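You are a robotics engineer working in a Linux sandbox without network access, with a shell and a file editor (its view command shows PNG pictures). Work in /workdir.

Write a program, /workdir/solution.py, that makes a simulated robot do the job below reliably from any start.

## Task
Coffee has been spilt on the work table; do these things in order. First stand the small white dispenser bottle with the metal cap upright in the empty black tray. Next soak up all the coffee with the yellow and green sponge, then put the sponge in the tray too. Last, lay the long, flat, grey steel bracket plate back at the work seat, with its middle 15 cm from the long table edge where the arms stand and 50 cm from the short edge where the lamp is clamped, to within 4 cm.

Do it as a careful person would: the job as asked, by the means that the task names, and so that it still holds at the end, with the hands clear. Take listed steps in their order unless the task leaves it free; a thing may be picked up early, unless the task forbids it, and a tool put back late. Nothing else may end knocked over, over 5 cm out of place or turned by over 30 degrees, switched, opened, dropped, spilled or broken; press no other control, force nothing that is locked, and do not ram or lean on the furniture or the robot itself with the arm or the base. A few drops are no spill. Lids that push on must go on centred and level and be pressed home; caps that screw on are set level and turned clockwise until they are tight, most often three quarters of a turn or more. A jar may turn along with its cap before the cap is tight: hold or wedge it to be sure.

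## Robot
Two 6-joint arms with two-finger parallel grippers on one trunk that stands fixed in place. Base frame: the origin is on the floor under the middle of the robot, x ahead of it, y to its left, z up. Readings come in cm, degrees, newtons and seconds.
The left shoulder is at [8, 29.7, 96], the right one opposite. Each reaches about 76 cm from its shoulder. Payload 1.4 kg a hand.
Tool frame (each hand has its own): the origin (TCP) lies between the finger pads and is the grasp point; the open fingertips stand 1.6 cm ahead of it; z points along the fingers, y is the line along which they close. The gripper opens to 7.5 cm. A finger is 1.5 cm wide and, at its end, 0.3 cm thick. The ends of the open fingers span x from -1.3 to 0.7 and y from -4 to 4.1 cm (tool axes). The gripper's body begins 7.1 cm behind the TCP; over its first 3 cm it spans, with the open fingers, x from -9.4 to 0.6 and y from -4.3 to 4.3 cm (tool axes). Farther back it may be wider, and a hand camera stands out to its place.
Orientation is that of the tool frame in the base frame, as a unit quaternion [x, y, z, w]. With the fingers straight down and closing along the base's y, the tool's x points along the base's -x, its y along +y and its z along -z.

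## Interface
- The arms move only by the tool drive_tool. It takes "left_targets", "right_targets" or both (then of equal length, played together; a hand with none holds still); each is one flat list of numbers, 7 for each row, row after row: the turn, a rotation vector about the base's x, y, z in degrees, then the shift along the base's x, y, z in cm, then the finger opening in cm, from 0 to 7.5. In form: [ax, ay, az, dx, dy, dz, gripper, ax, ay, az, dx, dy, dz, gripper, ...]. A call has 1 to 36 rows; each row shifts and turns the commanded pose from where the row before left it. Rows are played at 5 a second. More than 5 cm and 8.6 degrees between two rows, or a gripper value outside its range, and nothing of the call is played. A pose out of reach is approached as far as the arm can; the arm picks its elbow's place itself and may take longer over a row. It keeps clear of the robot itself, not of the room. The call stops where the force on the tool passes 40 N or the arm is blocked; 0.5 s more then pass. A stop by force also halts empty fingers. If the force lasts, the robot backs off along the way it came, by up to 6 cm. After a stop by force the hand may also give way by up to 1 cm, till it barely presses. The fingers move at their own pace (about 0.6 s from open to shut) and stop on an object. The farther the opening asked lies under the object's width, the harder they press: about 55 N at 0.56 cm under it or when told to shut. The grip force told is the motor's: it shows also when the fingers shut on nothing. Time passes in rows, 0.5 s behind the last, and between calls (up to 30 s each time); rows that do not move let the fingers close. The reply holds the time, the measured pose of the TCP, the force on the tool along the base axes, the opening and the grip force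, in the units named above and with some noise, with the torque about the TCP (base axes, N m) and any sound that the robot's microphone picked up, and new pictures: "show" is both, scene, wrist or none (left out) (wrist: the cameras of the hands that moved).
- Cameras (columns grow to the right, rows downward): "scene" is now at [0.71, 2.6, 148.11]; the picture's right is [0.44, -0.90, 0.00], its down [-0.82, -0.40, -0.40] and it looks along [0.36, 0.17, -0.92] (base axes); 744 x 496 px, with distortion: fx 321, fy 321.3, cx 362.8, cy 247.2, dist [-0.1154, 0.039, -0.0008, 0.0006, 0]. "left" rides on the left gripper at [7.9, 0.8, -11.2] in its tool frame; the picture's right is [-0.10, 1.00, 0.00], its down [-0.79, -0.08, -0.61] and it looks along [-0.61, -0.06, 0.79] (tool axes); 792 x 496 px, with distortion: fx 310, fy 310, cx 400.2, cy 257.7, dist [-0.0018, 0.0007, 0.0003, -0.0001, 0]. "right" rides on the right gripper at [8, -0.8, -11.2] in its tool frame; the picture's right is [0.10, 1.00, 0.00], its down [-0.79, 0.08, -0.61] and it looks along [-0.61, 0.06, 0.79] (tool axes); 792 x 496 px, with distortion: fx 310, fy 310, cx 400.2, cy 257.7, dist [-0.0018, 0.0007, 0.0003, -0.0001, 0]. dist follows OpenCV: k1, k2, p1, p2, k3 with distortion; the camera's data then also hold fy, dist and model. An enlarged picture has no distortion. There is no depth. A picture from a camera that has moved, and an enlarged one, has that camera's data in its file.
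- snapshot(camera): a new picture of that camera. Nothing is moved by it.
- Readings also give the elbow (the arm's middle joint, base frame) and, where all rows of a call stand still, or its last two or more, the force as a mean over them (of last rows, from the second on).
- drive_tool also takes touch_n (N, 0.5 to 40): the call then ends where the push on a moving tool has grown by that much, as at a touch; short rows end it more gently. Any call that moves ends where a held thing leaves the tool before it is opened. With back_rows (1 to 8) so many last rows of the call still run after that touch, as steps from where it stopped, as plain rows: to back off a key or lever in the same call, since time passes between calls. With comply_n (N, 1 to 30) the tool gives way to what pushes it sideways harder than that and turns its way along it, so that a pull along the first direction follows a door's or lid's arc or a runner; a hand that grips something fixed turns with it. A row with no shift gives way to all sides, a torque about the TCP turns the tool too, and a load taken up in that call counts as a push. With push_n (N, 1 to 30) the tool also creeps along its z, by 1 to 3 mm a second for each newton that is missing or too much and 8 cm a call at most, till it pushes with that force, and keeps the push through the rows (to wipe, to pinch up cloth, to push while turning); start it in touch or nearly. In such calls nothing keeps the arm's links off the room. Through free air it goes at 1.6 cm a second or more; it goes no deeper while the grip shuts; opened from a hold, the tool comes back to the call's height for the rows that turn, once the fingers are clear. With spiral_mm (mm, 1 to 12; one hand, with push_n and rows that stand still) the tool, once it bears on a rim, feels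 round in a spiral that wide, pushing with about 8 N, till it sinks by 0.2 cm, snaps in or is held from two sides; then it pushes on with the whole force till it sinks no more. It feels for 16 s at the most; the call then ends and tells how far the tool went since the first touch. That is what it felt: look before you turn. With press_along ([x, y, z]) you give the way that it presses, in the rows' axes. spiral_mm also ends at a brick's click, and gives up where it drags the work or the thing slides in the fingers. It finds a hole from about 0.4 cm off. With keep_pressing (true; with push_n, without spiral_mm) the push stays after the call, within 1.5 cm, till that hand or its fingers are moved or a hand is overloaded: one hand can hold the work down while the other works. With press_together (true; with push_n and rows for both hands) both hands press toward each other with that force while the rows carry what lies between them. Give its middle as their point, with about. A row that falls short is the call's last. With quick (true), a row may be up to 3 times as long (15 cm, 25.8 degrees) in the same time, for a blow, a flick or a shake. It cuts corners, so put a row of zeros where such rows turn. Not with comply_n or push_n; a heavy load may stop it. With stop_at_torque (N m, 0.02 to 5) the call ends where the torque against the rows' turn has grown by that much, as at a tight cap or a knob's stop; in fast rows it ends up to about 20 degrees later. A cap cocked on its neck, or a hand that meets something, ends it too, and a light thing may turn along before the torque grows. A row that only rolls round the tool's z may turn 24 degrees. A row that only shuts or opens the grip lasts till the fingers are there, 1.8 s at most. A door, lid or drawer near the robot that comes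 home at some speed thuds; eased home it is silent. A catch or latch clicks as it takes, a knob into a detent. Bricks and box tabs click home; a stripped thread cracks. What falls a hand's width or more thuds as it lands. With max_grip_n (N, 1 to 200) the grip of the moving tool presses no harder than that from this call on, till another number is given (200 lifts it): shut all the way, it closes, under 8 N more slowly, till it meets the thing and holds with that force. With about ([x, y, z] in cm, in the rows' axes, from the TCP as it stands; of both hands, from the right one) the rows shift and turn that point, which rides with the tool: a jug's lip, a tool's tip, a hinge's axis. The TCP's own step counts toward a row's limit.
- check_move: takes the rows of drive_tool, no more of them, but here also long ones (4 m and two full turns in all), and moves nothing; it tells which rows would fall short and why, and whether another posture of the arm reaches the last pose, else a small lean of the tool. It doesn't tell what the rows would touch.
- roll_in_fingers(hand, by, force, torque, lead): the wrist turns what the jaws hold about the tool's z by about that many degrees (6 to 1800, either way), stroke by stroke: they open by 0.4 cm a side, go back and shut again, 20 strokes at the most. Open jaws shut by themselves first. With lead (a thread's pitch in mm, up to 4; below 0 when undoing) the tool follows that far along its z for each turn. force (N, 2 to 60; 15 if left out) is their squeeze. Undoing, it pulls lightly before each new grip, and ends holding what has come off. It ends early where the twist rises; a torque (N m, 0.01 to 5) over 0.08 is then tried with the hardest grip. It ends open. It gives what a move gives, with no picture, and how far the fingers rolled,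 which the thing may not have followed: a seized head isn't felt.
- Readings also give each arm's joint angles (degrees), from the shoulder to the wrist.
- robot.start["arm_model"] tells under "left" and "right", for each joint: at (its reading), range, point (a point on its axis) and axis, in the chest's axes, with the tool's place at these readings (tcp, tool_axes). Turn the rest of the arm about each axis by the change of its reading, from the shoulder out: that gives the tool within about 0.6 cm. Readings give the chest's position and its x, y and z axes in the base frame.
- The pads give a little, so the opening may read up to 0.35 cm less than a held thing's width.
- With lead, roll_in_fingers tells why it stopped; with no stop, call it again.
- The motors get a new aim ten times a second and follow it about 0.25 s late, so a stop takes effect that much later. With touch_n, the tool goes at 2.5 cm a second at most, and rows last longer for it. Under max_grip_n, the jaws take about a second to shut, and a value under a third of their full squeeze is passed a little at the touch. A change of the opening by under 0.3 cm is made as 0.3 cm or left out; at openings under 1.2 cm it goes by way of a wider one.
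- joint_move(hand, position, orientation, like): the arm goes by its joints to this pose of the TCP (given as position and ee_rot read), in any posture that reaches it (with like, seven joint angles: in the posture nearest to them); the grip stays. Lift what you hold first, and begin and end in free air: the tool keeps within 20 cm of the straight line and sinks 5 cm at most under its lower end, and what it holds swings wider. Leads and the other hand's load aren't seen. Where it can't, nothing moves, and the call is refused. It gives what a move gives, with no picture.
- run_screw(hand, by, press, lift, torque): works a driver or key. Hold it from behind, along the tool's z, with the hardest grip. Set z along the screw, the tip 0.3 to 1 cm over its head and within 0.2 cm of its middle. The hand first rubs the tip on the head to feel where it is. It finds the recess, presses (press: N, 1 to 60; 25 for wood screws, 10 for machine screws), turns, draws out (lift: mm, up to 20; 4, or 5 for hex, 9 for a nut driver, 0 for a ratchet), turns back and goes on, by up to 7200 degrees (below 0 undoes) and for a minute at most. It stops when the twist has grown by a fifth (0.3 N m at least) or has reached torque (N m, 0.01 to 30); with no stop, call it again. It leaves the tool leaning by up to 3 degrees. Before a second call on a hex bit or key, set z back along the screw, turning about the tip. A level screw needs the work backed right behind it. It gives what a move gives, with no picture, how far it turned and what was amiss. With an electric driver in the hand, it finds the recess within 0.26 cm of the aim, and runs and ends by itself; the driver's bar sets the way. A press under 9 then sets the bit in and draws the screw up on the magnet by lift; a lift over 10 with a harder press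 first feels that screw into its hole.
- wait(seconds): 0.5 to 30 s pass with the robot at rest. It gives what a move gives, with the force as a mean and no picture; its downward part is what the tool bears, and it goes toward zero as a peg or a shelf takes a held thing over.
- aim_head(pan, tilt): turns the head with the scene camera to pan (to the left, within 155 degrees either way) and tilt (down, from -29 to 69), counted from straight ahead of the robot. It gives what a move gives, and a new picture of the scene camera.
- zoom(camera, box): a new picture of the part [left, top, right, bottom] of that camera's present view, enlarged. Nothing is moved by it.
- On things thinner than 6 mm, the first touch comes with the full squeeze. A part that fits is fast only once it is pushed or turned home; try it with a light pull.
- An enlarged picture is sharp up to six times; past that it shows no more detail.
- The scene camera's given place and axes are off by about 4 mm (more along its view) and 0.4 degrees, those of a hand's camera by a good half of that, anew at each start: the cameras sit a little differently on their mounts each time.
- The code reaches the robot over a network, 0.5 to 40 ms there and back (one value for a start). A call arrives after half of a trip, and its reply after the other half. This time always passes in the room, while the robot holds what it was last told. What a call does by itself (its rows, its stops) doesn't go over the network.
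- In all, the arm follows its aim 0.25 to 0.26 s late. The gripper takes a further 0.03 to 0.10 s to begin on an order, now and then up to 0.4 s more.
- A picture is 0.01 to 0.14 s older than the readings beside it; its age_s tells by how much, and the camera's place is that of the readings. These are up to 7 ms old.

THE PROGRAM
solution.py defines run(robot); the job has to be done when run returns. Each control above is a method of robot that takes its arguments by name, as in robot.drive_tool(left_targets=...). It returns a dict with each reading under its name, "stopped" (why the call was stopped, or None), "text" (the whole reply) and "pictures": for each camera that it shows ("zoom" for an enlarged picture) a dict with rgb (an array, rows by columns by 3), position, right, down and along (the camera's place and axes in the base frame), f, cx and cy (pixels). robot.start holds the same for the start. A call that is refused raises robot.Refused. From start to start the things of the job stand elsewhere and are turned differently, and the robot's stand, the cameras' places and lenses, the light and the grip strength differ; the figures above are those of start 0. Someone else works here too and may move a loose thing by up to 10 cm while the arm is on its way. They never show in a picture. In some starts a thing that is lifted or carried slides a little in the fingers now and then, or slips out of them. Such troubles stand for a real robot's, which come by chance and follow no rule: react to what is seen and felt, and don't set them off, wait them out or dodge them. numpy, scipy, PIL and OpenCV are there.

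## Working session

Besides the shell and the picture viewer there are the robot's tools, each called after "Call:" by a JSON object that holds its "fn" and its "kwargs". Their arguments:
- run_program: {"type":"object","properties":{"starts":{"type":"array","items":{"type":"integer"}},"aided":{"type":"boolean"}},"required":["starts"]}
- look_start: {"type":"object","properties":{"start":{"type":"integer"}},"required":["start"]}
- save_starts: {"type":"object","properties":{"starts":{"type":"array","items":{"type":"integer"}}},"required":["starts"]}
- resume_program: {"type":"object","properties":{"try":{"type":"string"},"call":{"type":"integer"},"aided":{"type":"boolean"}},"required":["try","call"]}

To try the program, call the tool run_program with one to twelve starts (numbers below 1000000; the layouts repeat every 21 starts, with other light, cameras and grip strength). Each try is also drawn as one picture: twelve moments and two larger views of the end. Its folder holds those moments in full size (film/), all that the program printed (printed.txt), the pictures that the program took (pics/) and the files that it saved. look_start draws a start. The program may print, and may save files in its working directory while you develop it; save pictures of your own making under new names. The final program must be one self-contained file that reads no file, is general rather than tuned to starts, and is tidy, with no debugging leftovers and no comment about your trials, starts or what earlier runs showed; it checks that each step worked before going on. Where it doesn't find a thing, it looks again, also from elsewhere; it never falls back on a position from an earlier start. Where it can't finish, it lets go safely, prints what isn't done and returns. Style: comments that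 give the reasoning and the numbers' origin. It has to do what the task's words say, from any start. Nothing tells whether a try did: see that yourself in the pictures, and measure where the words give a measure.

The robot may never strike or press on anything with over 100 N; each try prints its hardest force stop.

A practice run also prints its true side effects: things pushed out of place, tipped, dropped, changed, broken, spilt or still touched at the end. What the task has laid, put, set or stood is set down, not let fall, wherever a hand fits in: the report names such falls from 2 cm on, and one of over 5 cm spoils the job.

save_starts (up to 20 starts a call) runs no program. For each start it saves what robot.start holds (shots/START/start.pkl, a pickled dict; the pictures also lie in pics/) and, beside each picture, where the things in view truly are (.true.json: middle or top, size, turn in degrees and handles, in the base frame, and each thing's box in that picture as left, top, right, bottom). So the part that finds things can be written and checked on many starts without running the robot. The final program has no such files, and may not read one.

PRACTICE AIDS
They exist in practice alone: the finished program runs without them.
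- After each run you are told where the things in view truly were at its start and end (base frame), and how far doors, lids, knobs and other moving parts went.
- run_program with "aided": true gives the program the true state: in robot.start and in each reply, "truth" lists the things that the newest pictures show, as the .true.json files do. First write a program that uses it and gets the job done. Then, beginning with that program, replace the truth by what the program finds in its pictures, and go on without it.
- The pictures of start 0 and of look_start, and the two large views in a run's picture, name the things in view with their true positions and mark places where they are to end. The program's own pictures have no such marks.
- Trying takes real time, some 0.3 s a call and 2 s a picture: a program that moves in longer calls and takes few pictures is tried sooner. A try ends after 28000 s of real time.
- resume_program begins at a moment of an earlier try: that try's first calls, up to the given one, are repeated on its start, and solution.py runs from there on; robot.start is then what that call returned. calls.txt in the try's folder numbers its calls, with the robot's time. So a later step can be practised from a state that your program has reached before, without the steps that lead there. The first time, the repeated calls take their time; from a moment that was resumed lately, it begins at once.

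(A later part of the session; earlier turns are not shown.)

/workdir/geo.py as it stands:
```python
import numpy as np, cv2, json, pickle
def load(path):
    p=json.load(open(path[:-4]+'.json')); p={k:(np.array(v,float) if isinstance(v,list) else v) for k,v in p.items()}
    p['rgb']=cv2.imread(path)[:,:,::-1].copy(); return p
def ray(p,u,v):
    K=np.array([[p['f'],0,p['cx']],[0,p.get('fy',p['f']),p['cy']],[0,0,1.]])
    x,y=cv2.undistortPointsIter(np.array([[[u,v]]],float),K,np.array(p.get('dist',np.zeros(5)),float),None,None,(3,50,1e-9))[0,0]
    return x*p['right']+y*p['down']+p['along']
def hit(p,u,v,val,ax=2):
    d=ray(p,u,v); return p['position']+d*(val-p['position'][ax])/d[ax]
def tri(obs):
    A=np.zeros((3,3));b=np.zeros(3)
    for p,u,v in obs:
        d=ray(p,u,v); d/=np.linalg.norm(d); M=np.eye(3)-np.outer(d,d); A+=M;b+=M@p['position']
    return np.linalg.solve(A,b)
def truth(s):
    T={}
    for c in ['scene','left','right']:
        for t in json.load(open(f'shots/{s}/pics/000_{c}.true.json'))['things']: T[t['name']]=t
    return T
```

View /workdir/v/a.png

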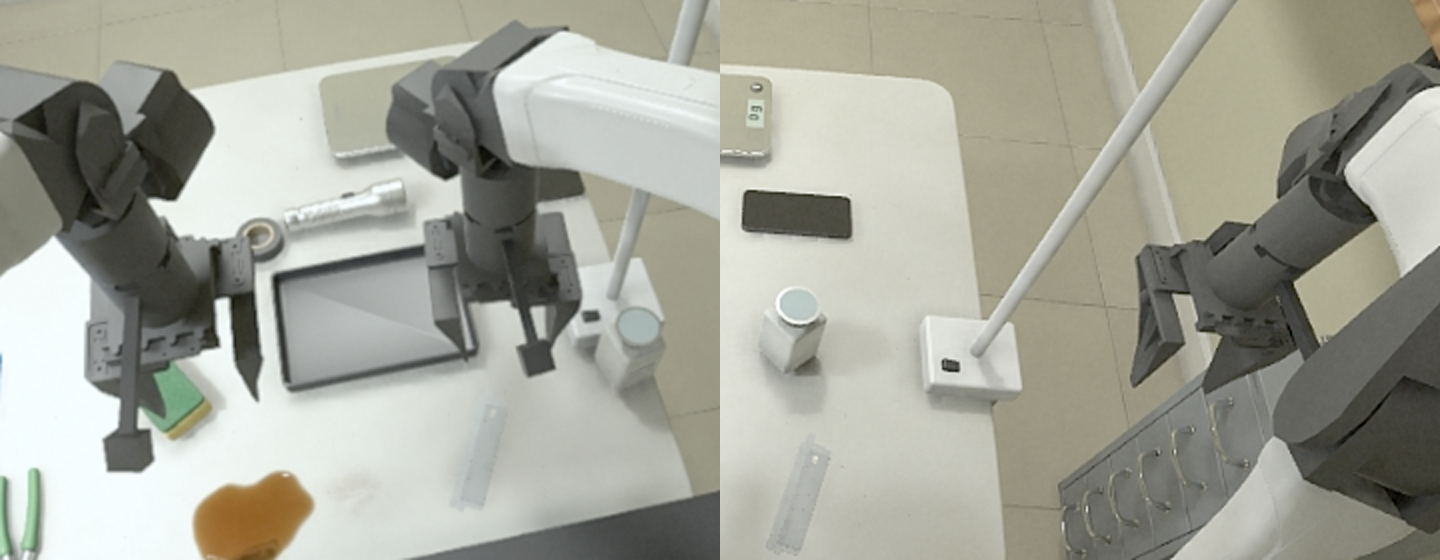

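```bash
cd /workdir; python3 - <<'EOF'
import pickle, numpy as np
for s in range(0,40,4):
    d=pickle.load(open(f'shots/{s}/start.pkl','rb'))
    out=[]
    for h in ('left','right'):
        m=d['arm_model'][h]; P=np.array(m['point']); A=np.array(m['axis']); T=np.array(m['tool_axes']); tcp=np.array(m['tcp'])
        # W: foot of P5 on roll axis
        W=P[6]+A[6]*((P[5]-P[6])@A[6])
        out+= [np.linalg.norm((P[1]-P[0])[:2]).round(2), np.linalg.norm(P[3]-P[1]).round(2), np.linalg.norm(P[4]-P[3]).round(2), np.linalg.norm(W-P[4]).round(2), (T@(W-tcp)).round(2)]
        p=d['pictures'][h]
        from scipy.spatial.transform import Rotation as R
        Rt=R.from_quat(d[h+'_ee_rot']).as_matrix()
        out+=[(Rt.T@(p['position']-d[h+'_position'])).round(1),(Rt.T@p['along']).round(2),p['f'],p['rgb'].shape[:2]]
    print(s,d['chest position'],*out, d['pictures']['scene']['f'],d['pictures']['scene']['rgb'].shape,d['pictures']['scene']['dist'][:2])
print(sorted(set((pickle.load(open(f'shots/{s}/start.pkl','rb'))['pictures']['scene']['f']) for s in range(40))))
print(sorted(set((pickle.load(open(f'shots/{s}/start.pkl','rb'))['pictures']['left']['f']) for s in range(40))))
print(set((pickle.load(open(f'shots/{s}/start.pkl','rb'))['pictures']['scene']['model']) for s in range(40)),set((pickle.load(open(f'shots/{s}/start.pkl','rb'))['pictures']['left']['model']) for s in range(40)))
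EOF
```

```text
0 [0.0, -0.01, 96.01] 2.0 26.4 25.22 7.4 [ -4.4   -0.   -16.63] [  7.9   0.8 -11.1] [-0.61 -0.06  0.79] 310.0 (496, 792) 2.0 26.4 25.22 7.4 [ -4.4    0.   -16.63] [  7.9  -0.9 -11.2] [-0.61  0.06  0.79] 310.0 (496, 792) 321.0 (496, 744, 3) [-0.1154  0.039 ]
4 [-0.0, 0.01, 95.99] 2.0 26.41 25.22 7.4 [ -4.4   -0.   -16.63] [  8.    0.8 -11.2] [-0.61 -0.06  0.79] 310.0 (496, 792) 2.0 26.4 25.22 7.39 [ -4.4    0.   -16.63] [  7.9  -0.7 -11.2] [-0.61  0.06  0.79] 310.0 (496, 792) 374.1 (496, 744, 3) [-0.1154  0.039 ]
8 [0.0, 0.01, 96.01] 2.0 26.4 25.23 7.4 [ -4.4    0.   -16.64] [  8.    0.8 -11.1] [-0.61 -0.06  0.79] 310.0 (496, 792) 2.0 26.4 25.22 7.41 [-4.400e+00  1.000e-02 -1.662e+01] [  8.   -0.9 -11.3] [-0.61  0.06  0.79] 310.0 (496, 792) 310.8 (496, 744, 3) [-0.1154  0.039 ]
12 [-0.03, 0.03, 96.0] 2.01 26.4 25.22 7.4 [ -4.4   -0.   -16.64] [  7.9   0.8 -11.2] [-0.61 -0.06  0.79] 310.0 (496, 792) 2.01 26.39 25.22 7.4 [ -4.4    0.   -16.63] [  7.9  -0.7 -11.2] [-0.61  0.06  0.79] 310.0 (496, 792) 410.1 (496, 744, 3) [-0.1154  0.039 ]
16 [-0.02, 0.01, 96.0] 2.0 26.4 25.23 7.41 [ -4.4   -0.   -16.63] [  7.9   0.8 -11.2] [-0.61 -0.06  0.79] 310.0 (496, 792) 2.0 26.39 25.23 7.4 [ -4.39   0.   -16.62] [  7.8  -0.8 -11.3] [-0.61  0.06  0.79] 310.0 (496, 792) 350.5 (496, 744, 3) [-0.1154  0.039 ]
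20 [-0.01, -0.0, 96.0] 2.0 26.4 25.23 7.4 [ -4.39  -0.   -16.63] [  7.9   0.8 -11.1] [-0.61 -0.06  0.79] 310.0 (496, 792) 2.0 26.4 25.23 7.4 [-4.400e+00 -1.000e-02 -1.663e+01] [  8.   -0.9 -11.3] [-0.61  0.06  0.79] 310.0 (496, 792) 392.7 (496, 744, 3) [-0.1154  0.039 ]
24 [0.0, 0.01, 96.01] 2.0 26.4 25.23 7.39 [ -4.39  -0.   -16.63] [  7.9   0.8 -11.2] [-0.61 -0.06  0.79] 310.0 (496, 792) 2.0 26.4 25.22 7.4 [ -4.4   -0.   -16.63] [  7.8  -0.8 -11.3] [-0.61  0.06  0.79] 310.0 (496, 792) 334.9 (496, 744, 3) [-0.1154  0.039 ]
28 [0.01, 0.0, 96.0] 2.0 26.4 25.23 7.41 [ -4.4    0.   -16.62] [  7.9   0.8 -11.2] [-0.61 -0.06  0.79] 310.0 (496, 792) 2.0 26.4 25.22 7.4 [ -4.4   -0.   -16.63] [  8.   -0.8 -11.3] [-0.61  0.06  0.79] 310.0 (496, 792) 318.3 (496, 744, 3) [-0.1154  0.039 ]
32 [0.01, 0.0, 95.99] 2.0 26.41 25.22 7.4 [ -4.39   0.   -16.63] [  8.    0.8 -11.1] [-0.61 -0.06  0.79] 310.0 (496, 792) 2.0 26.4 25.22 7.4 [-4.400e+00  1.000e-02 -1.663e+01] [  7.9  -0.7 -11.2] [-0.61  0.06  0.79] 310.0 (496, 792) 414.4 (496, 744, 3) [-0.1154  0.039 ]
36 [0.0, -0.01, 96.0] 1.99 26.4 25.22 7.4 [ -4.4   -0.   -16.63] [  8.    0.8 -11.1] [-0.61 -0.06  0.79] 310.0 (496, 792) 2.0 26.4 25.23 7.4 [ -4.4    0.   -16.63] [  8.   -0.7 -11.3] [-0.61  0.06  0.79] 310.0 (496, 792) 406.7 (496, 744, 3) [-0.1154  0.039 ]
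[310.8, 311.2, 312.0, 313.8, 314.6, 315.1, 317.4, 317.8, 318.3, 321.0, 327.8, 328.1, 330.9, 334.9, 336.3, 338.0, 342.5, 348.3, 350.5, 352.4, 359.0, 362.2, 365.4, 368.5, 374.1, 377.6, 380.4, 382.6, 383.6, 392.7, 394.4, 396.3, 399.2, 406.7, 410.1, 414.4, 427.6, 431.2, 433.4]
[310.0]
{'radial'} {'radial'}
```

```bash
cd /workdir; cat > base.py <<'EOF'
import numpy as np, cv2, pickle
from scipy.spatial.transform import Rotation as Rot
UPPER,FORE,LINK,FORE_BEND=26.4,25.22,7.4,13.75
WRIST=np.array([-4.4,0,-16.63])
BASE={'left':np.array([6.,30,96]),'right':np.array([6.,-30,96])}
DOWN=np.diag([-1.,1,-1])
def rot(v): return Rot.from_rotvec(v,degrees=True).as_matrix()
def hand_rot(yaw,tilt=0,roll=0):
    return rot([0,0,yaw])@rot([0,-tilt,0])@rot([roll,0,0])@DOWN
def ik(hand,p,R):
    w=p+R@WRIST-BASE[hand]; az=np.arctan2(w[1],w[0])
    rad=np.array([np.cos(az),np.sin(az),0]); side=np.array([-rad[1],rad[0],0]); z=R[:,2]
    pitch=np.arctan2(z@rad,z[2]); u=np.sin(pitch)*rad+[0,0,np.cos(pitch)]
    q=w-LINK*u-2*rad; r,h=q@rad,q[2]; d=np.hypot(r,h)
    c=(d*d-UPPER**2-FORE**2)/(2*UPPER*FORE)
    if abs(c)>1: return None
    bend=np.arccos(c); j2=np.arctan2(r,h)-np.arctan2(FORE*np.sin(bend),UPPER+FORE*np.cos(bend))
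    j4=np.degrees(bend)+FORE_BEND; j5=(np.degrees(pitch-j2)-j4+180)%360-180
    j6=np.degrees(np.arcsin(z@side)); x0=np.cross(side,u)
    j7=np.degrees(np.arctan2(np.cross(x0,R[:,0])@z,x0@R[:,0]))
    return np.array([np.degrees(az),np.degrees(j2),j4,j5,j6,j7])
def proj(p,X):
    d=np.asarray(X,float)-p['position']; z=d@p['along']; x=d@p['right']/z; y=d@p['down']/z
    k=p.get('dist',np.zeros(5)); r2=x*x+y*y; s=1+k[0]*r2+k[1]*r2*r2
    return np.stack([p['cx']+p['f']*x*s, p['cy']+p.get('fy',p['f'])*y*s],-1)
class Arm:
    def __init__(s,robot,hand):
        s.robot,s.hand=robot,hand; s.take(robot.start); s.cp,s.cR=s.p.copy(),s.R.copy(); s.grip=7.5
    def take(s,r):
        s.r=r; h=s.hand; s.p=np.array(r[h+'_position']); s.R=Rot.from_quat(r[h+'_ee_rot']).as_matrix()
    def go(s,p=None,R=None,grip=None,step=3.,turn=6.,tag='',**kw):
        p=s.cp if p is None else np.array(p,float); R=s.cR if R is None else R
        if grip is not None: s.grip=grip
        dv=Rot.from_matrix(R@s.cR.T).as_rotvec(degrees=True); dp=p-s.cp
        n=int(max(1,np.ceil(np.linalg.norm(dp)/step),np.ceil(np.linalg.norm(dv)/turn)))
        row=[float(x) for x in (*(dv/n),*(dp/n),s.grip)]
        while n>0:
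            r=s.robot.drive_tool(**{s.hand+'_targets':row*min(n,36)},**kw); n-=36
            if r['stopped']: break
        s.take(r); s.cp,s.cR=p,R
        s.log(tag); 
        if r['stopped']: s.cp,s.cR=s.p.copy(),s.R.copy()
        return r
    def log(s,tag=''):
        r=s.r;h=s.hand
        print(f"{tag:8s} t{r['time_s']} {h[0]} p",s.p,'err',(s.p-s.cp).round(2),Rot.from_matrix(s.R@s.cR.T).as_rotvec(degrees=True).round(1),'F',r[h+'_force'],'w',r[h+'_width'],r[h+'_gripper_force'],r['stopped'] or '',[v for k,v in r.items() if 'reach' in k] or '')
def tr(r,name):
    for t in r['truth']:
        if t['name']==name: return t
EOF
python3 - <<'EOF'
from base import *
for s in (0,3,7):
    d=pickle.load(open(f'shots/{s}/start.pkl','rb'))
    for h in ('left','right'):
        print(ik(h,np.array(d[h+'_position']),Rot.from_quat(d[h+'_ee_rot']).as_matrix()).round(1),d[h+'_joint angles'])
for t in (0,20,30,45,60):
    for z in (76,80,90):
        xs=[x for x in np.arange(10,90,.5) if (lambda j: j is not None and j[2]>30 and abs(j[3])<85)(ik('right',np.array([x,-30,z]),hand_rot(0,t)))]
        print(t,z,min(xs)-6,max(xs)-6,end=' | ')
    print()
EOF
cat > e1.py <<'EOF'
def run(robot):
    L,Rr=Arm(robot,'left'),Arm(robot,'right')
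    b=np.array(tr(robot.start,'alcohol dispenser')['centre'])
    L.go([18,57,99]); Rr.go([22,-42,95]); 
    robot.aim_head(pan=8,tilt=60)
    robot.zoom(camera='scene',box=[230,100,560,320])
    Rr.go([24,-15,95]); 
    d=b[:2]-[6,-30]; az=np.degrees(np.arctan2(d[1],d[0]))
    for t,back in ((0,12),(30,10),(55,10)):
        R=hand_rot(az,t); Rr.go(b+[0,0,2]-R[:,2]*back,R,show='both',tag=f'tilt{t}')
        print(ik('right',Rr.p,Rr.R).round(1),Rr.r['right_joint angles'])
        u,v=proj(Rr.r['pictures']['right'],b+[0,0,1]); robot.zoom(camera='right',box=[int(u-160),int(v-100),int(u+160),int(v+100)])
    for i in range(3): Rr.go(Rr.cp+[0,1,0],tag='side')
    for i in range(3): Rr.go(Rr.cp+[0,0,.3],tag='up')
    for i in range(3): Rr.go(Rr.cp+[0,0,-.3],tag='down')
    Rr.go(Rr.cp+[0,0,8]); Rr.go([28,-15,93],hand_rot(0)); 
    Rr.go([28,-12,90],hand_rot(60),show='wrist')
    Rr.go([30,-10,90],hand_rot(110),show='wrist')
EOF
cat base.py e1.py > solution.py
```

```text
[-9.3  4.1 96.3 79.4 -0.4 -9.4] [9.3, 4.1, 0.0, 96.4, 79.4, 89.6, 9.4]
[-23.4  27.5  81.7  72.1  -0.2 -23.3] [-23.4, 27.5, 0.0, 81.8, 72.0, 90.1, -23.3]
[-27.    8.7  91.1  80.9   0.5 -26.9] [27.0, 8.8, 0.0, 90.9, 81.0, 90.5, 26.9]
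[33.6 20.2 90.  69.4  0.2 33.4] [33.6, 20.3, 0.0, 89.9, 69.5, 89.8, 33.5]
[-32.9  19.   91.5  69.   -0.5 -32.7] [32.8, 19.0, 0.0, 91.5, 68.9, 89.5, 32.7]
[-34.3   5.   95.2  80.8   0.3 -34.1] [-34.3, 4.9, 0.0, 95.3, 80.7, 89.7, -34.2]
0 76 4.0 48.5 | 0 80 4.0 48.0 | 0 90 4.0 44.5 | 
20 76 4.0 57.0 | 20 80 4.0 56.5 | 20 90 4.0 53.5 | 
30 76 4.0 61.0 | 30 80 5.0 60.5 | 30 90 5.0 58.0 | 
45 76 4.0 66.5 | 45 80 4.0 66.5 | 45 90 9.0 64.5 | 
60 76 4.0 71.5 | 60 80 4.0 71.5 | 60 90 12.5 70.5 | 
```

Call:
{"fn": "run_program", "kwargs": {"starts": [1], "aided": true}}

```text
start 1: the program ran to its end; ended at 30 s after 24 calls; force stops 0; side effects: none; picture: runs/005_start1/film.png
truly, at the start (base frame, cm): alcohol dispenser middle [50.0, -9.2, 79.6], turned 43.0 degrees; parts tray top [51.0, 15.8, 75.4], turned 100.0 degrees; sponge middle [56.6, 38.0, 76.6]; steel bracket middle [30.9, -11.2, 75.1], turned 73.0 degrees; stained table front top [30.0, 12.0, 75.0], turned -90.0 degrees; lamp switch middle [47.5, -28.6, 78.2], turned to 12.0 degrees (shut -12.0, open 12.0); black parts tray middle [51.0, 15.8, 76.1], turned 100.0 degrees; pliers middle [34.9, 42.8, 75.8], turned -178.0 degrees; keyboard flat lead middle [36.7, 54.6, 77.7], turned to -0.1 degrees (shut -25.0, open 150.0)
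truly, at the end (base frame, cm): alcohol dispenser middle [50.0, -9.2, 79.6], turned 43.0 degrees; parts tray top [51.0, 15.8, 75.4], turned 100.0 degrees; sponge middle [56.6, 38.0, 76.6]; steel bracket middle [30.9, -11.2, 75.1], turned 73.0 degrees; stained table front top [30.0, 12.0, 75.0], turned -90.0 degrees; keyboard flat lead middle [36.7, 54.6, 77.7], turned to -0.1 degrees (shut -25.0, open 150.0); big flat screwdriver middle [36.3, 71.0, 77.0], turned 65.0 degrees; lamp switch middle [47.5, -28.6, 78.2], turned to 12.0 degrees (shut -12.0, open 12.0); laptop top case middle [37.1, 69.0, 75.6], turned -90.0 degrees; keyboard flat lead end middle [42.0, 56.4, 78.3], turned to -0.0 degrees (shut -25.0, open 150.0); pliers middle [34.9, 42.8, 75.8], turned -178.0 degrees; new laptop keyboard middle [40.2, 69.3, 75.6], turned -90.0 degrees; silicone repair mat middle [45.7, 68.3, 75.4], turned -90.0 degrees; black parts tray middle [51.0, 15.8, 76.1], turned 100.0 degrees; steel pry tool middle [50.4, 65.6, 75.4], turned -92.0 degrees; black plastic strip middle [52.2, 71.8, 75.7], turned -106.0 degrees
truly, parts that move: lamp switch turns from -12 (shut) to 12 (open) degrees: 12 at the start, 12 to 12 on the way, 12 at the end; keyboard flat lead turns from -25 (shut) to 150 (open) degrees: -0.1 at the start, -0.1 to -0.1 on the way, -0.1 at the end; keyboard flat lead end turns from -25 (shut) to 150 (open) degrees: -0 at the start, -0 to -0 on the way, -0 at the end
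         t3.4 l p [18.01 56.63 99.1 ] err [ 0.01 -0.37  0.1 ] [-0.1  0.3  0.1] F [-1.3, -4.5, -1.1] w 7.5 0.0  
         t5.1 r p [ 22.18 -42.15  95.03] err [ 0.18 -0.15  0.03] [-0.2  0.2  0.1] F [4.0, -0.7, 1.9] w 7.5 0.1  
         t8.8 r p [ 23.9  -15.1   94.89] err [-0.1  -0.1  -0.11] [0.3 0.3 0. ] F [-2.7, -2.9, -1.0] w 7.5 0.1  
tilt0    t10.9 r p [ 45.01 -10.11  93.71] err [-4.99 -0.91  0.11] [ 0.6 -2.5 -5.4] F [-9.8, -3.9, -3.8] w 7.5 0.0  ['row 8 (row 8: joint 4 at its end (1 is at the shoulder); short by 2.9 cm and 3.0 degrees)']
[26.6 50.8 40.9 85.8 -0.7  6.7] [26.7, 50.7, 0.0, 41.1, 85.7, 90.7, 6.7]
tilt30   t12.7 r p [ 39.8  -12.52  90.19] err [-5.68 -1.18 -0.07] [ 2.3  1.1 -4.8] F [7.7, 3.2, 1.0] w 7.5 0.1  
[ 27.    9.2 115.1  25.7  -1.1   6.9] [27.0, 9.2, 0.0, 115.2, 25.6, 91.1, 6.9]
tilt55   t14.2 r p [ 37.05 -13.98  87.37] err [-5.54 -1.28  0.03] [ 3.9  1.9 -3.4] F [4.8, 2.8, -1.0] w 7.5 0.2  
[ 27.4  -5.1 152.9 -22.7  -2.1   6.7] [27.4, -5.1, 0.0, 152.9, -22.7, 92.1, 6.8]
side     t15.0 r p [ 36.67 -13.1   87.33] err [-5.92 -1.4  -0.01] [ 3.8  1.7 -2.9] F [-3.1, -4.0, 0.7] w 7.5 0.0  
side     t15.8 r p [ 36.78 -12.13  87.5 ] err [-5.81 -1.43  0.16] [ 3.8  1.6 -2.9] F [-4.1, -3.7, 1.2] w 7.5 0.0  
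side     t16.5 r p [ 36.79 -11.1   87.49] err [-5.8  -1.4   0.15] [ 3.8  1.5 -2.9] F [-4.7, -5.9, 0.3] w 7.5 0.0  
up       t17.2 r p [ 36.85 -11.09  87.54] err [-5.74 -1.39 -0.1 ] [ 3.8  1.6 -2.9] F [-0.5, -1.6, -1.9] w 7.5 0.0  
up       t18.0 r p [ 36.73 -11.12  87.51] err [-5.86 -1.42 -0.43] [ 3.6  1.9 -2.8] F [-0.5, -1.7, -3.3] w 7.5 0.1  
up       t18.7 r p [ 36.83 -11.07  87.92] err [-5.76 -1.37 -0.32] [ 3.7  1.9 -2.9] F [1.6, -0.3, -3.3] w 7.5 0.1  
down     t19.4 r p [ 36.84 -11.    87.96] err [-5.75 -1.3   0.02] [ 3.8  1.6 -2.9] F [0.8, -0.5, 0.4] w 7.5 0.1  
down     t20.2 r p [ 37.   -10.91  88.12] err [-5.59 -1.21  0.48] [ 4.2  1.1 -2.9] F [0.0, -0.3, 2.2] w 7.5 0.1  
down     t20.9 r p [ 37.   -10.88  87.82] err [-5.59 -1.18  0.48] [ 4.1  1.1 -2.9] F [0.2, -0.3, 1.8] w 7.5 0.1  
         t22.0 r p [ 36.77 -11.05  94.89] err [-5.82 -1.35 -0.45] [ 3.6  1.9 -2.8] F [0.9, -1.2, -4.0] w 7.5 0.1  
         t24.7 r p [ 22.17 -16.32  93.16] err [-5.83 -1.32  0.16] [-0.5 -0.3 -4.9] F [-3.7, -1.2, -2.1] w 7.5 0.1  
         t27.3 r p [ 22.34 -13.33  90.42] err [-5.66 -1.33  0.42] [ 0.4 -0.4 -5.7] F [-1.1, -1.8, 1.4] w 7.5 0.1  
         t29.6 r p [ 24.18 -11.4   90.25] err [-5.82 -1.4   0.25] [ 0.1 -0.2 -5.7] F [0.9, 0.4, -0.4] w 7.5 0.0
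```

```bash
cd /workdir; ls runs/005_start1/pics | grep png | tr '\n' ' '; cat > mont.py <<'EOF'
import cv2,sys,glob,numpy as np
def mont(fs,out='v/a.png',cols=2,w=744,h=496):
    ims=[]
    for f in fs:
        im=cv2.resize(cv2.imread(f) if isinstance(f,str) else f,(w,h),interpolation=cv2.INTER_AREA)
        if isinstance(f,str): cv2.putText(im,f.split('/')[-1][:-4],(5,18),0,.6,(0,255,255),1)
        ims.append(im)
    while len(ims)%cols: ims.append(np.zeros_like(ims[0]))
    cv2.imwrite(out,np.vstack([np.hstack(ims[i:i+cols]) for i in range(0,len(ims),cols)]))
if __name__=='__main__':
    run=glob.glob(f'runs/{sys.argv[1]}_*')[0]; cols=int(sys.argv[2]); w=int(sys.argv[3])
    fs=[sorted(glob.glob(f'{run}/pics/{a}*.png'))[0] for a in sys.argv[4:]]
    mont(fs,cols=cols,w=w,h=w*2//3)
EOF
python3 mont.py 005 2 744 007_r 009_r 011_r 012_z 011_s 025_r
```

```text
000_left.png 000_right.png 000_scene.png 004_scene.png 005_zoom.png 007_right.png 007_scene.png 008_zoom.png 009_right.png 009_scene.png 010_zoom.png 011_right.png 011_scene.png 012_zoom.png 026_right.png 027_right.png Traceback (most recent call last):
  File "/workdir/mont.py", line 12, in <module>
    fs=[sorted(glob.glob(f'{run}/pics/{a}*.png'))[0] for a in sys.argv[4:]]
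        ~~~~~~~~~~~~~~~~~~~~~~~~~~~~~~~~~~~~~~~~~^^^
IndexError: list index out of range
```

View /workdir/v/a.png

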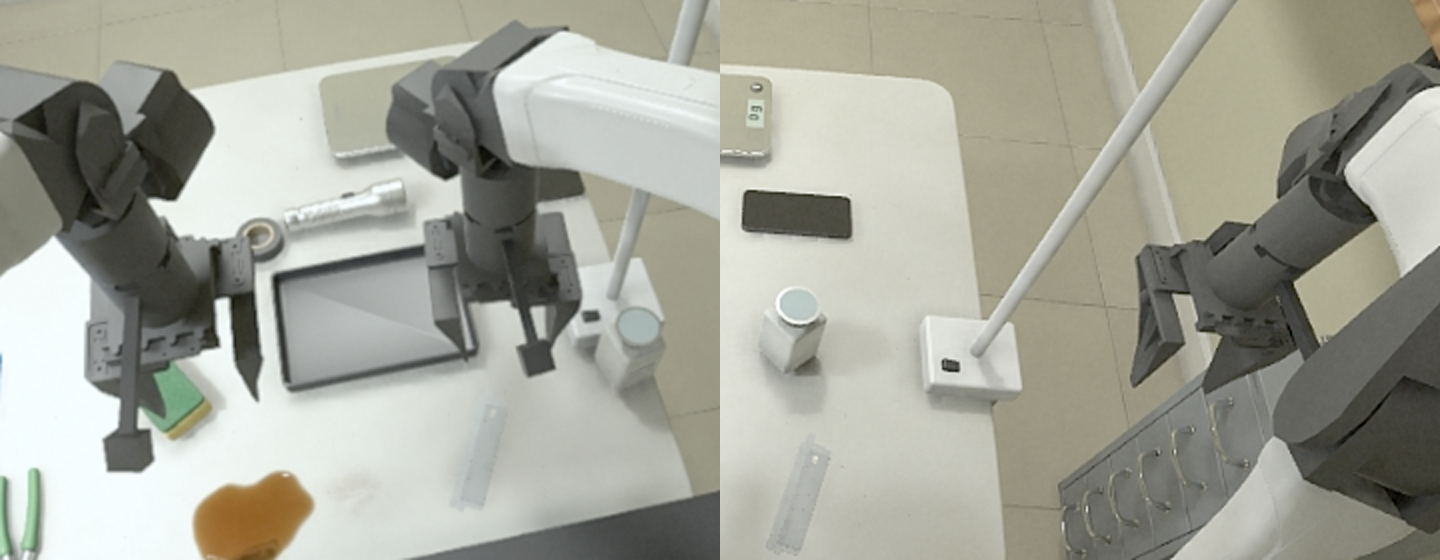

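```bash
cd /workdir; python3 mont.py 005 2 744 005_z 009_r 011_r 012_z 011_s 027_r
```

```text
(no output)
```

View /workdir/v/a.png

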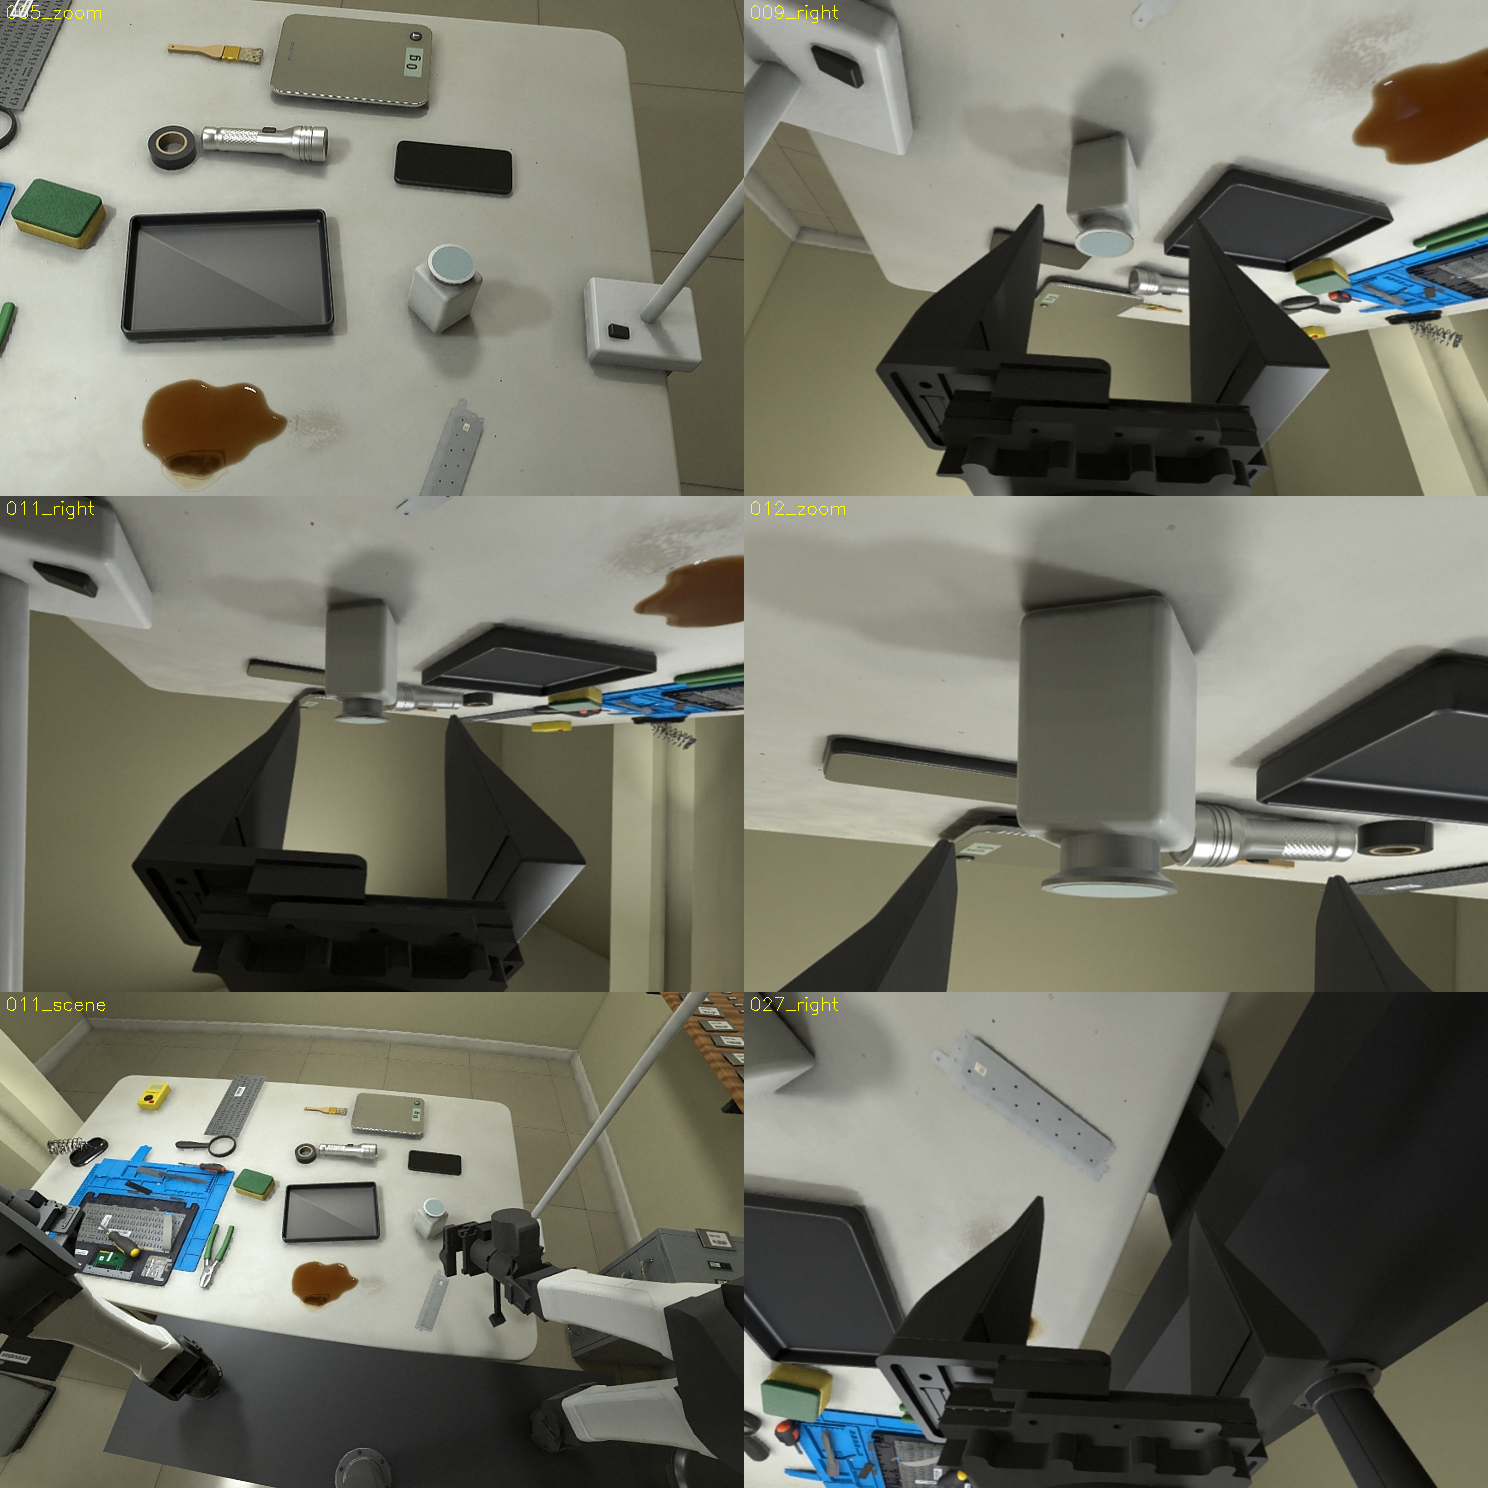

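```bash
cd /workdir; cat > ovl.py <<'EOF'
from geo import *
from base import proj, rot
def box(c,sz,yaw,z0,z1):
    R=rot([0,0,yaw]); P=[R@[a*sz[0]/2,b*sz[1]/2,0]+[c[0],c[1],0] for a,b in ((1,1),(1,-1),(-1,-1),(-1,1))]
    L=[]
    for i in range(4):
        for z in (z0,z1): L.append((P[i]+[0,0,z],P[(i+1)%4]+[0,0,z]))
        L.append((P[i]+[0,0,z0],P[i]+[0,0,z1]))
    return L
def draw(p,L,im=None,col=(0,0,255)):
    im=p['rgb'][:,:,::-1].copy() if im is None else im
    for a,b in L:
        X=np.linspace(a,b,12); X=X[(X-p['position'])@p['along']>2]
        if len(X)>1:
            uv=proj(p,X); uv=uv[np.abs(uv).max(1)<3000]
            if len(uv)>1: cv2.polylines(im,[(uv*16).astype(np.int32)],False,col,1,cv2.LINE_AA,4)
    return im
def circle(c,r,z):
    a=np.linspace(0,2*np.pi,25); P=np.c_[c[0]+r*np.cos(a),c[1]+r*np.sin(a),z+0*a]; return list(zip(P[:-1],P[1:]))
def model(T):
    L=[]
    t=T['black parts tray']; L+=box(t['centre'],t['size'],t['yaw'],75,77.2)
    t=T['alcohol dispenser']; L+=box(t['centre'],t['size'],t['yaw'],75,82.4)+circle(t['centre'],2.3,84.2)
    t=T['steel bracket']; L+=box(t['centre'],t['size'],t['yaw'],75,75.3)
    t=T['sponge']; c=np.array(t['corners']); d=c[0]-c[3]; L+=box(t['centre'],(9,6),np.degrees(np.arctan2(d[1],d[0])),75,78.2)
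    g=np.array(T['stained table front']['top']); L+=box([g[0]-11+42.5,g[1]-47+75],(85,150),0,75,75)
    return L
if __name__=='__main__':
    from mont import mont
    T=truth(1); L=model(T)
    mont([draw(load(f'runs/005_start1/pics/{n}.png'),L) for n in ('005_zoom','007_right','011_right','027_right')])
EOF
python3 ovl.py
```

```text
(no output)
```

View /workdir/v/a.png

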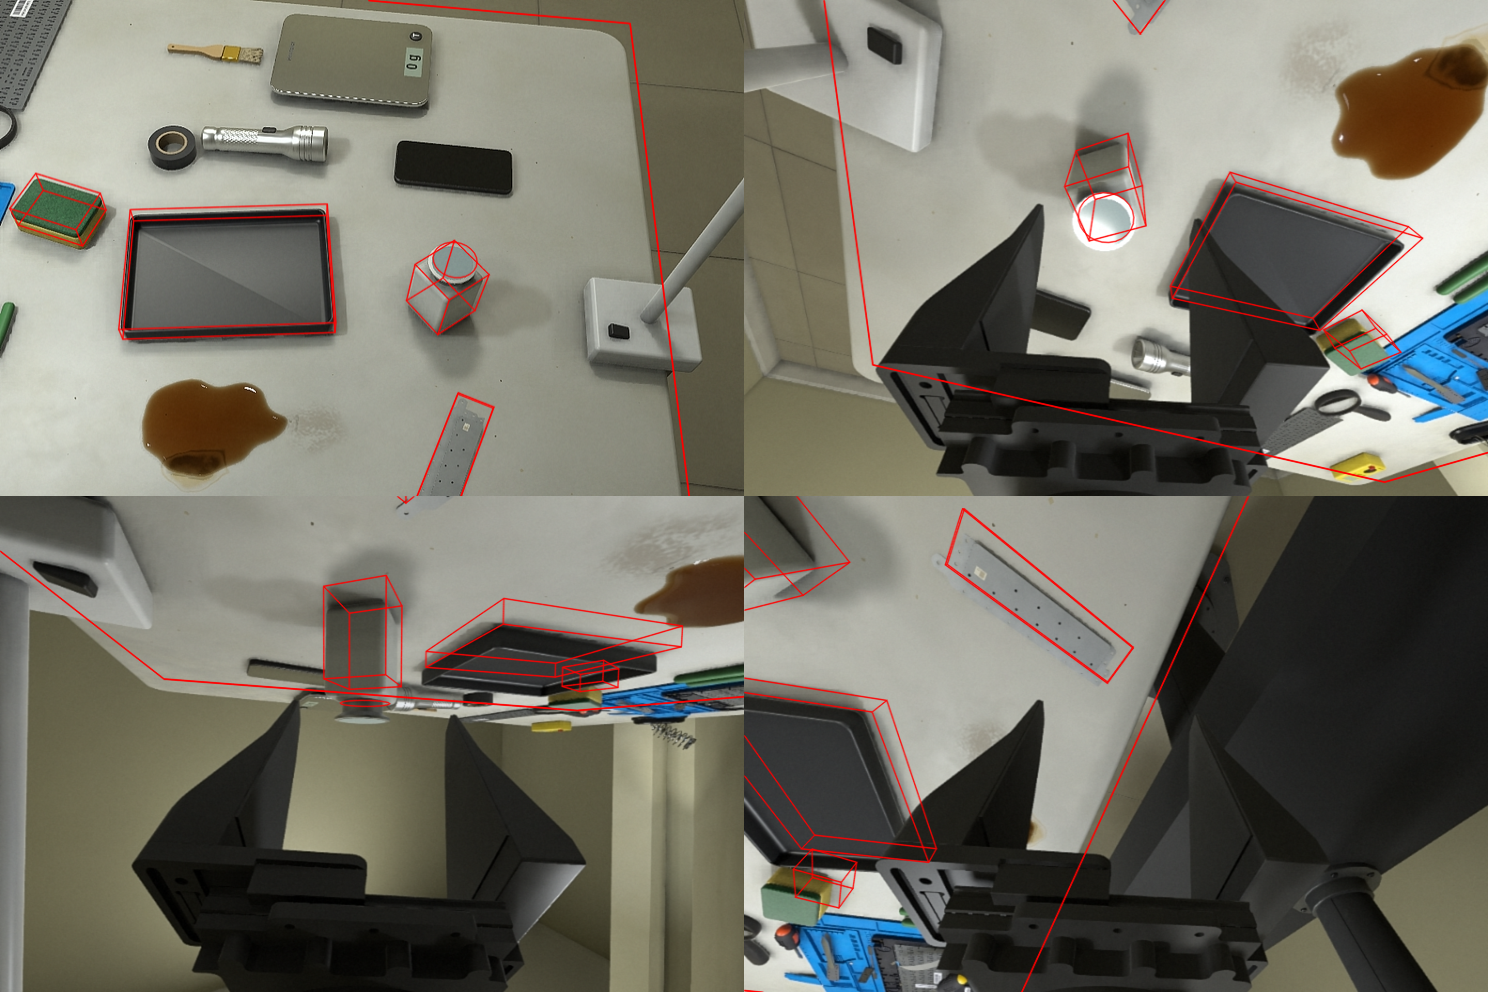

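```bash
cd /workdir; cat >> base.py <<'EOF'
def ortho(p,x0,x1,y0,y1,res,z=75):
    xs=np.arange(x1,x0,-res); ys=np.arange(y1,y0,-res)
    X=np.stack([*np.meshgrid(xs,ys,indexing='ij'),np.full((len(xs),len(ys)),z)],-1)
    uv=proj(p,X).astype(np.float32); return cv2.remap(p['rgb'],uv[...,0],uv[...,1],cv2.INTER_LINEAR)
def zoom_at(robot,p,cam,X,w):
    u,v=proj(p,X); return robot.zoom(camera=cam,box=[int(max(0,u-w)),int(max(0,v-w*2/3)),int(u+w),int(v+w*2/3)])['pictures']['zoom']
EOF
cat > e2.py <<'EOF'
def run(robot):
    L,Rr=Arm(robot,'left'),Arm(robot,'right')
    sp=tr(robot.start,'sponge'); c=np.array(sp['corners']); d=c[0]-c[3]; yaw=np.degrees(np.arctan2(d[1],d[0])); s=np.array(sp['centre'])
    g=np.array(tr(robot.start,'stained table front')['top'])+[4,3,0]
    P=robot.aim_head(pan=10,tilt=62)['pictures']['scene']
    R=hand_rot(yaw)
    L.go([s[0],s[1],84],R,show='wrist',tag='above')
    L.go([s[0],s[1],77.6],step=1.5,show='wrist',tag='down')
    L.go(grip=0,max_grip_n=20,show='wrist',tag='grip'); print(tr(L.r,'sponge'))
    L.go([s[0],s[1],84],show='wrist',tag='lift'); print(tr(L.r,'sponge'))
    def look(n):
        keep=L.cp.copy(); L.go([keep[0],keep[1],83]); L.go([30,42,86]); 
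        z=zoom_at(robot,P,'scene',g,75); cv2.imwrite(f'o{n}.png',ortho(z,g[0]-12,g[0]+10,g[1]-17,g[1]+13,.06)[:,:,::-1])
    look(0)
    R=hand_rot(0)
    L.go([g[0],g[1]+3,81],R)
    L.go([g[0],g[1]+3,77.2],step=1,tag='press',show='wrist'); print(tr(L.r,'sponge'))
    look(1)
    L.go([g[0],g[1]+3,81],R)
    L.go([g[0],g[1]+3,76.2],step=1,tag='press'); print(tr(L.r,'sponge'))
    r=robot.wait(seconds=4); print(r['left_force'])
    look(2)
    L.go([g[0]-3,g[1]+4,81],R)
    L.go([g[0]-3,g[1]+4,76.7],step=1,tag='press')
    L.go([g[0]-3,g[1]-10,76.7],step=.8,tag='sweep',show='wrist'); print(tr(L.r,'sponge'))
    look(3)
    L.go([g[0]+2,g[1]-10,81],R)
    L.go([g[0]+2,g[1]-10,77.2],step=1,tag='press')
    L.go([g[0]+2,g[1]+4,77.2],step=.5,tag='sweep',push_n=5); print(tr(L.r,'sponge')); print(L.r['text'][-700:])
    look(4)
    robot.snapshot(camera='left')
EOF
cat base.py e2.py > solution.py
```

```text
(no output)
```

Call:
{"fn": "run_program", "kwargs": {"starts": [4], "aided": true}}

```text
start 4: the program ran to its end; ended at 57 s after 32 calls; force stops 0; side effects: sponge is still touched; picture: runs/006_start4/film.png
truly, at the start (base frame, cm): alcohol dispenser middle [54.6, -15.0, 79.6], turned -48.0 degrees; parts tray top [52.8, 4.5, 75.4], turned 85.0 degrees; sponge middle [41.6, 28.2, 76.6]; steel bracket middle [33.8, -9.2, 75.1], turned 15.0 degrees; stained table front top [35.0, 12.0, 75.0], turned -90.0 degrees; black parts tray middle [52.8, 4.5, 76.1], turned 85.0 degrees; pliers middle [39.9, 42.8, 75.8], turned -178.0 degrees; lamp switch middle [52.5, -28.6, 78.2], turned to 12.0 degrees (shut -12.0, open 12.0); keyboard flat lead middle [41.7, 54.6, 77.7], turned to -0.1 degrees (shut -25.0, open 150.0); insulating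 tape middle [71.7, 17.0, 75.9], turned -90.0 degrees; keyboard flat lead end middle [47.0, 56.4, 78.3], turned to -0.0 degrees (shut -25.0, open 150.0)
truly, at the end (base frame, cm): alcohol dispenser middle [54.6, -15.0, 79.6], turned -48.0 degrees; parts tray top [54.5, 4.2, 75.4], turned 85.0 degrees; sponge middle [30.2, 40.3, 80.0]; steel bracket middle [33.8, -9.2, 75.1], turned 15.0 degrees; stained table front top [35.0, 12.0, 75.0], turned -90.0 degrees; pliers middle [39.9, 42.8, 75.8], turned -178.0 degrees; keyboard flat lead middle [41.7, 54.6, 77.7], turned to -0.1 degrees (shut -25.0, open 150.0); keyboard flat lead end middle [47.0, 56.4, 78.3], turned to -0.0 degrees (shut -25.0, open 150.0); big flat screwdriver middle [41.3, 71.0, 77.0], turned 65.0 degrees; laptop top case middle [42.1, 69.0, 75.6], turned -90.0 degrees; new laptop keyboard middle [45.2, 69.3, 75.6], turned -90.0 degrees; lamp switch middle [52.5, -28.6, 78.2], turned to 12.0 degrees (shut -12.0, open 12.0); steel pry tool middle [55.4, 65.6, 75.4], turned -92.0 degrees; silicone repair mat middle [50.7, 68.3, 75.4], turned -90.0 degrees; tweezers arm middle [62.0, 60.4, 76.1], turned to -0.0 degrees (shut 0.0, open 3.0); steel tweezers middle [62.0, 59.9, 75.6], turned -94.0 degrees
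truly, parts that move: lamp switch turns from -12 (shut) to 12 (open) degrees: 12 at the start, 12 to 12 on the way, 12 at the end; keyboard flat lead turns from -25 (shut) to 150 (open) degrees: -0.1 at the start, -0.1 to -0.1 on the way, -0.1 at the end; keyboard flat lead end turns from -25 (shut) to 150 (open) degrees: -0 at the start, -0 to -0 on the way, -0 at the end; tweezers arm turns from 0 (shut) to 3 (open) degrees: -0 at the start, -0 to -0 on the way, -0 at the end
ntre': [39.0, 15.8, 76.6], 'corners': [[43.7, 18.6, 75.3], [34.6, 19.0, 75.4], [34.3, 13.0, 75.7], [43.3, 12.5, 75.4]], 'top_z': 78.5}
[-1.6, 2.6, 10.6]
         t28.8 l p [38.66 18.32 82.33] err [-0.34  0.32 -0.67] [0.3 0.8 0.1] F [0.3, -0.1, -1.8] w 0.4 18.8  
         t31.1 l p [29.93 42.02 85.67] err [-0.07  0.02 -0.33] [0.2 0.7 0.5] F [2.8, 0.5, -2.7] w 0.4 18.8  
         t33.5 l p [35.9  19.12 81.15] err [-0.1   0.12  0.15] [-0.1 -0.2 -0.1] F [-4.8, 2.5, 1.1] w 0.4 18.6  
press    t35.0 l p [36.31 19.15 78.2 ] err [0.31 0.15 1.5 ] [ 0.2 -0.7 -0.1] F [-0.8, 2.8, 9.5] w 0.4 18.9  
sweep    t39.1 l p [35.96  7.63 78.21] err [-0.04  2.63  1.51] [ 4.9  0.2 -0.5] F [-3.2, 7.6, 9.0] w 0.38 17.9  
{'name': 'sponge', 'centre': [35.9, 5.8, 76.5], 'corners': [[40.6, 8.8, 75.5], [31.5, 9.3, 75.7], [31.2, 3.2, 75.4], [40.2, 2.7, 76.8]], 'top_z': 78.4}
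         t40.2 l p [35.88  5.47 82.05] err [-0.12  0.47 -0.95] [ 1.   0.7 -0.2] F [3.9, -1.2, -3.2] w 0.4 18.8  
         t43.3 l p [29.84 41.9  85.91] err [-0.16 -0.1  -0.09] [0.3 0.2 0.3] F [-3.0, -1.3, -0.7] w 0.4 18.4  
         t46.5 l p [40.7   5.51 81.86] err [-0.3   0.51  0.86] [ 0.3  0.7 -0.1] F [-5.9, 4.2, 4.1] w 0.4 18.6  
press    t47.8 l p [40.94  5.7  79.76] err [-0.06  0.7   2.56] [1.  0.2 0. ] F [-0.2, 2.0, 9.0] w 0.4 18.6  
sweep    t53.9 l p [42.07 15.05 77.23] err [ 1.07 -3.95  0.03] [-8.4 -2.   0.1] F [2.9, -6.7, 7.8] w 0.29 17.3  
{'name': 'sponge', 'centre': [41.8, 12.3, 77.8], 'corners': [[46.5, 14.2, 75.6], [37.2, 14.7, 76.6], [37.1, 10.7, 79.5], [46.3, 9.9, 79.0]], 'top_z': 81.3}
0.017]
left_force: [2.9, -6.7, 7.8]
left_moment: [-0.21, -0.05, 0.06]
left_width: 0.29
left_gripper_force: 17.3
left_joint angles: [17.4, 43.6, 0.0, 93.6, 38.4, 82.6, 17.8]
left_elbow: [25.31, 24.0, 115.09]
right_position: [28.29, -43.63, 97.24]
right_ee_rot: [0.001, 1.0, -0.004, -0.003]
right_force: [0.0, 0.0, -0.8]
right_moment: [-0.01, 0.01, -0.01]
right_width: 7.5
right_gripper_force: 0.1
right_joint angles: [-26.7, 6.1, 0.0, 99.9, 74.0, 90.6, -26.6]
right_elbow: [10.3, -32.22, 122.28]
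left joints allow a turn about the tool's z of: [140.0, -100.0]
chest position: [-0.01, 0.0, 95.99]
chest axes: [[1.0, 0.0, 0.0002], [0.0, 1.0, 0.0001], [-0.0002, -0.0001, 1.0]]
head pan, tilt: [9.9, 62.1]
         t54.8 l p [40.59 18.92 79.94] err [-0.41 -0.08 -3.06] [-0.5  1.6  0.7] F [-0.2, 0.9, -4.6] w 0.32 18.7  
         t57.1 l p [30.09 41.89 83.44] err [ 0.09 -0.11 -2.56] [-0.1 -0.1  0.3] F [3.5, 1.2, -1.0] w 0.32 19.0
```

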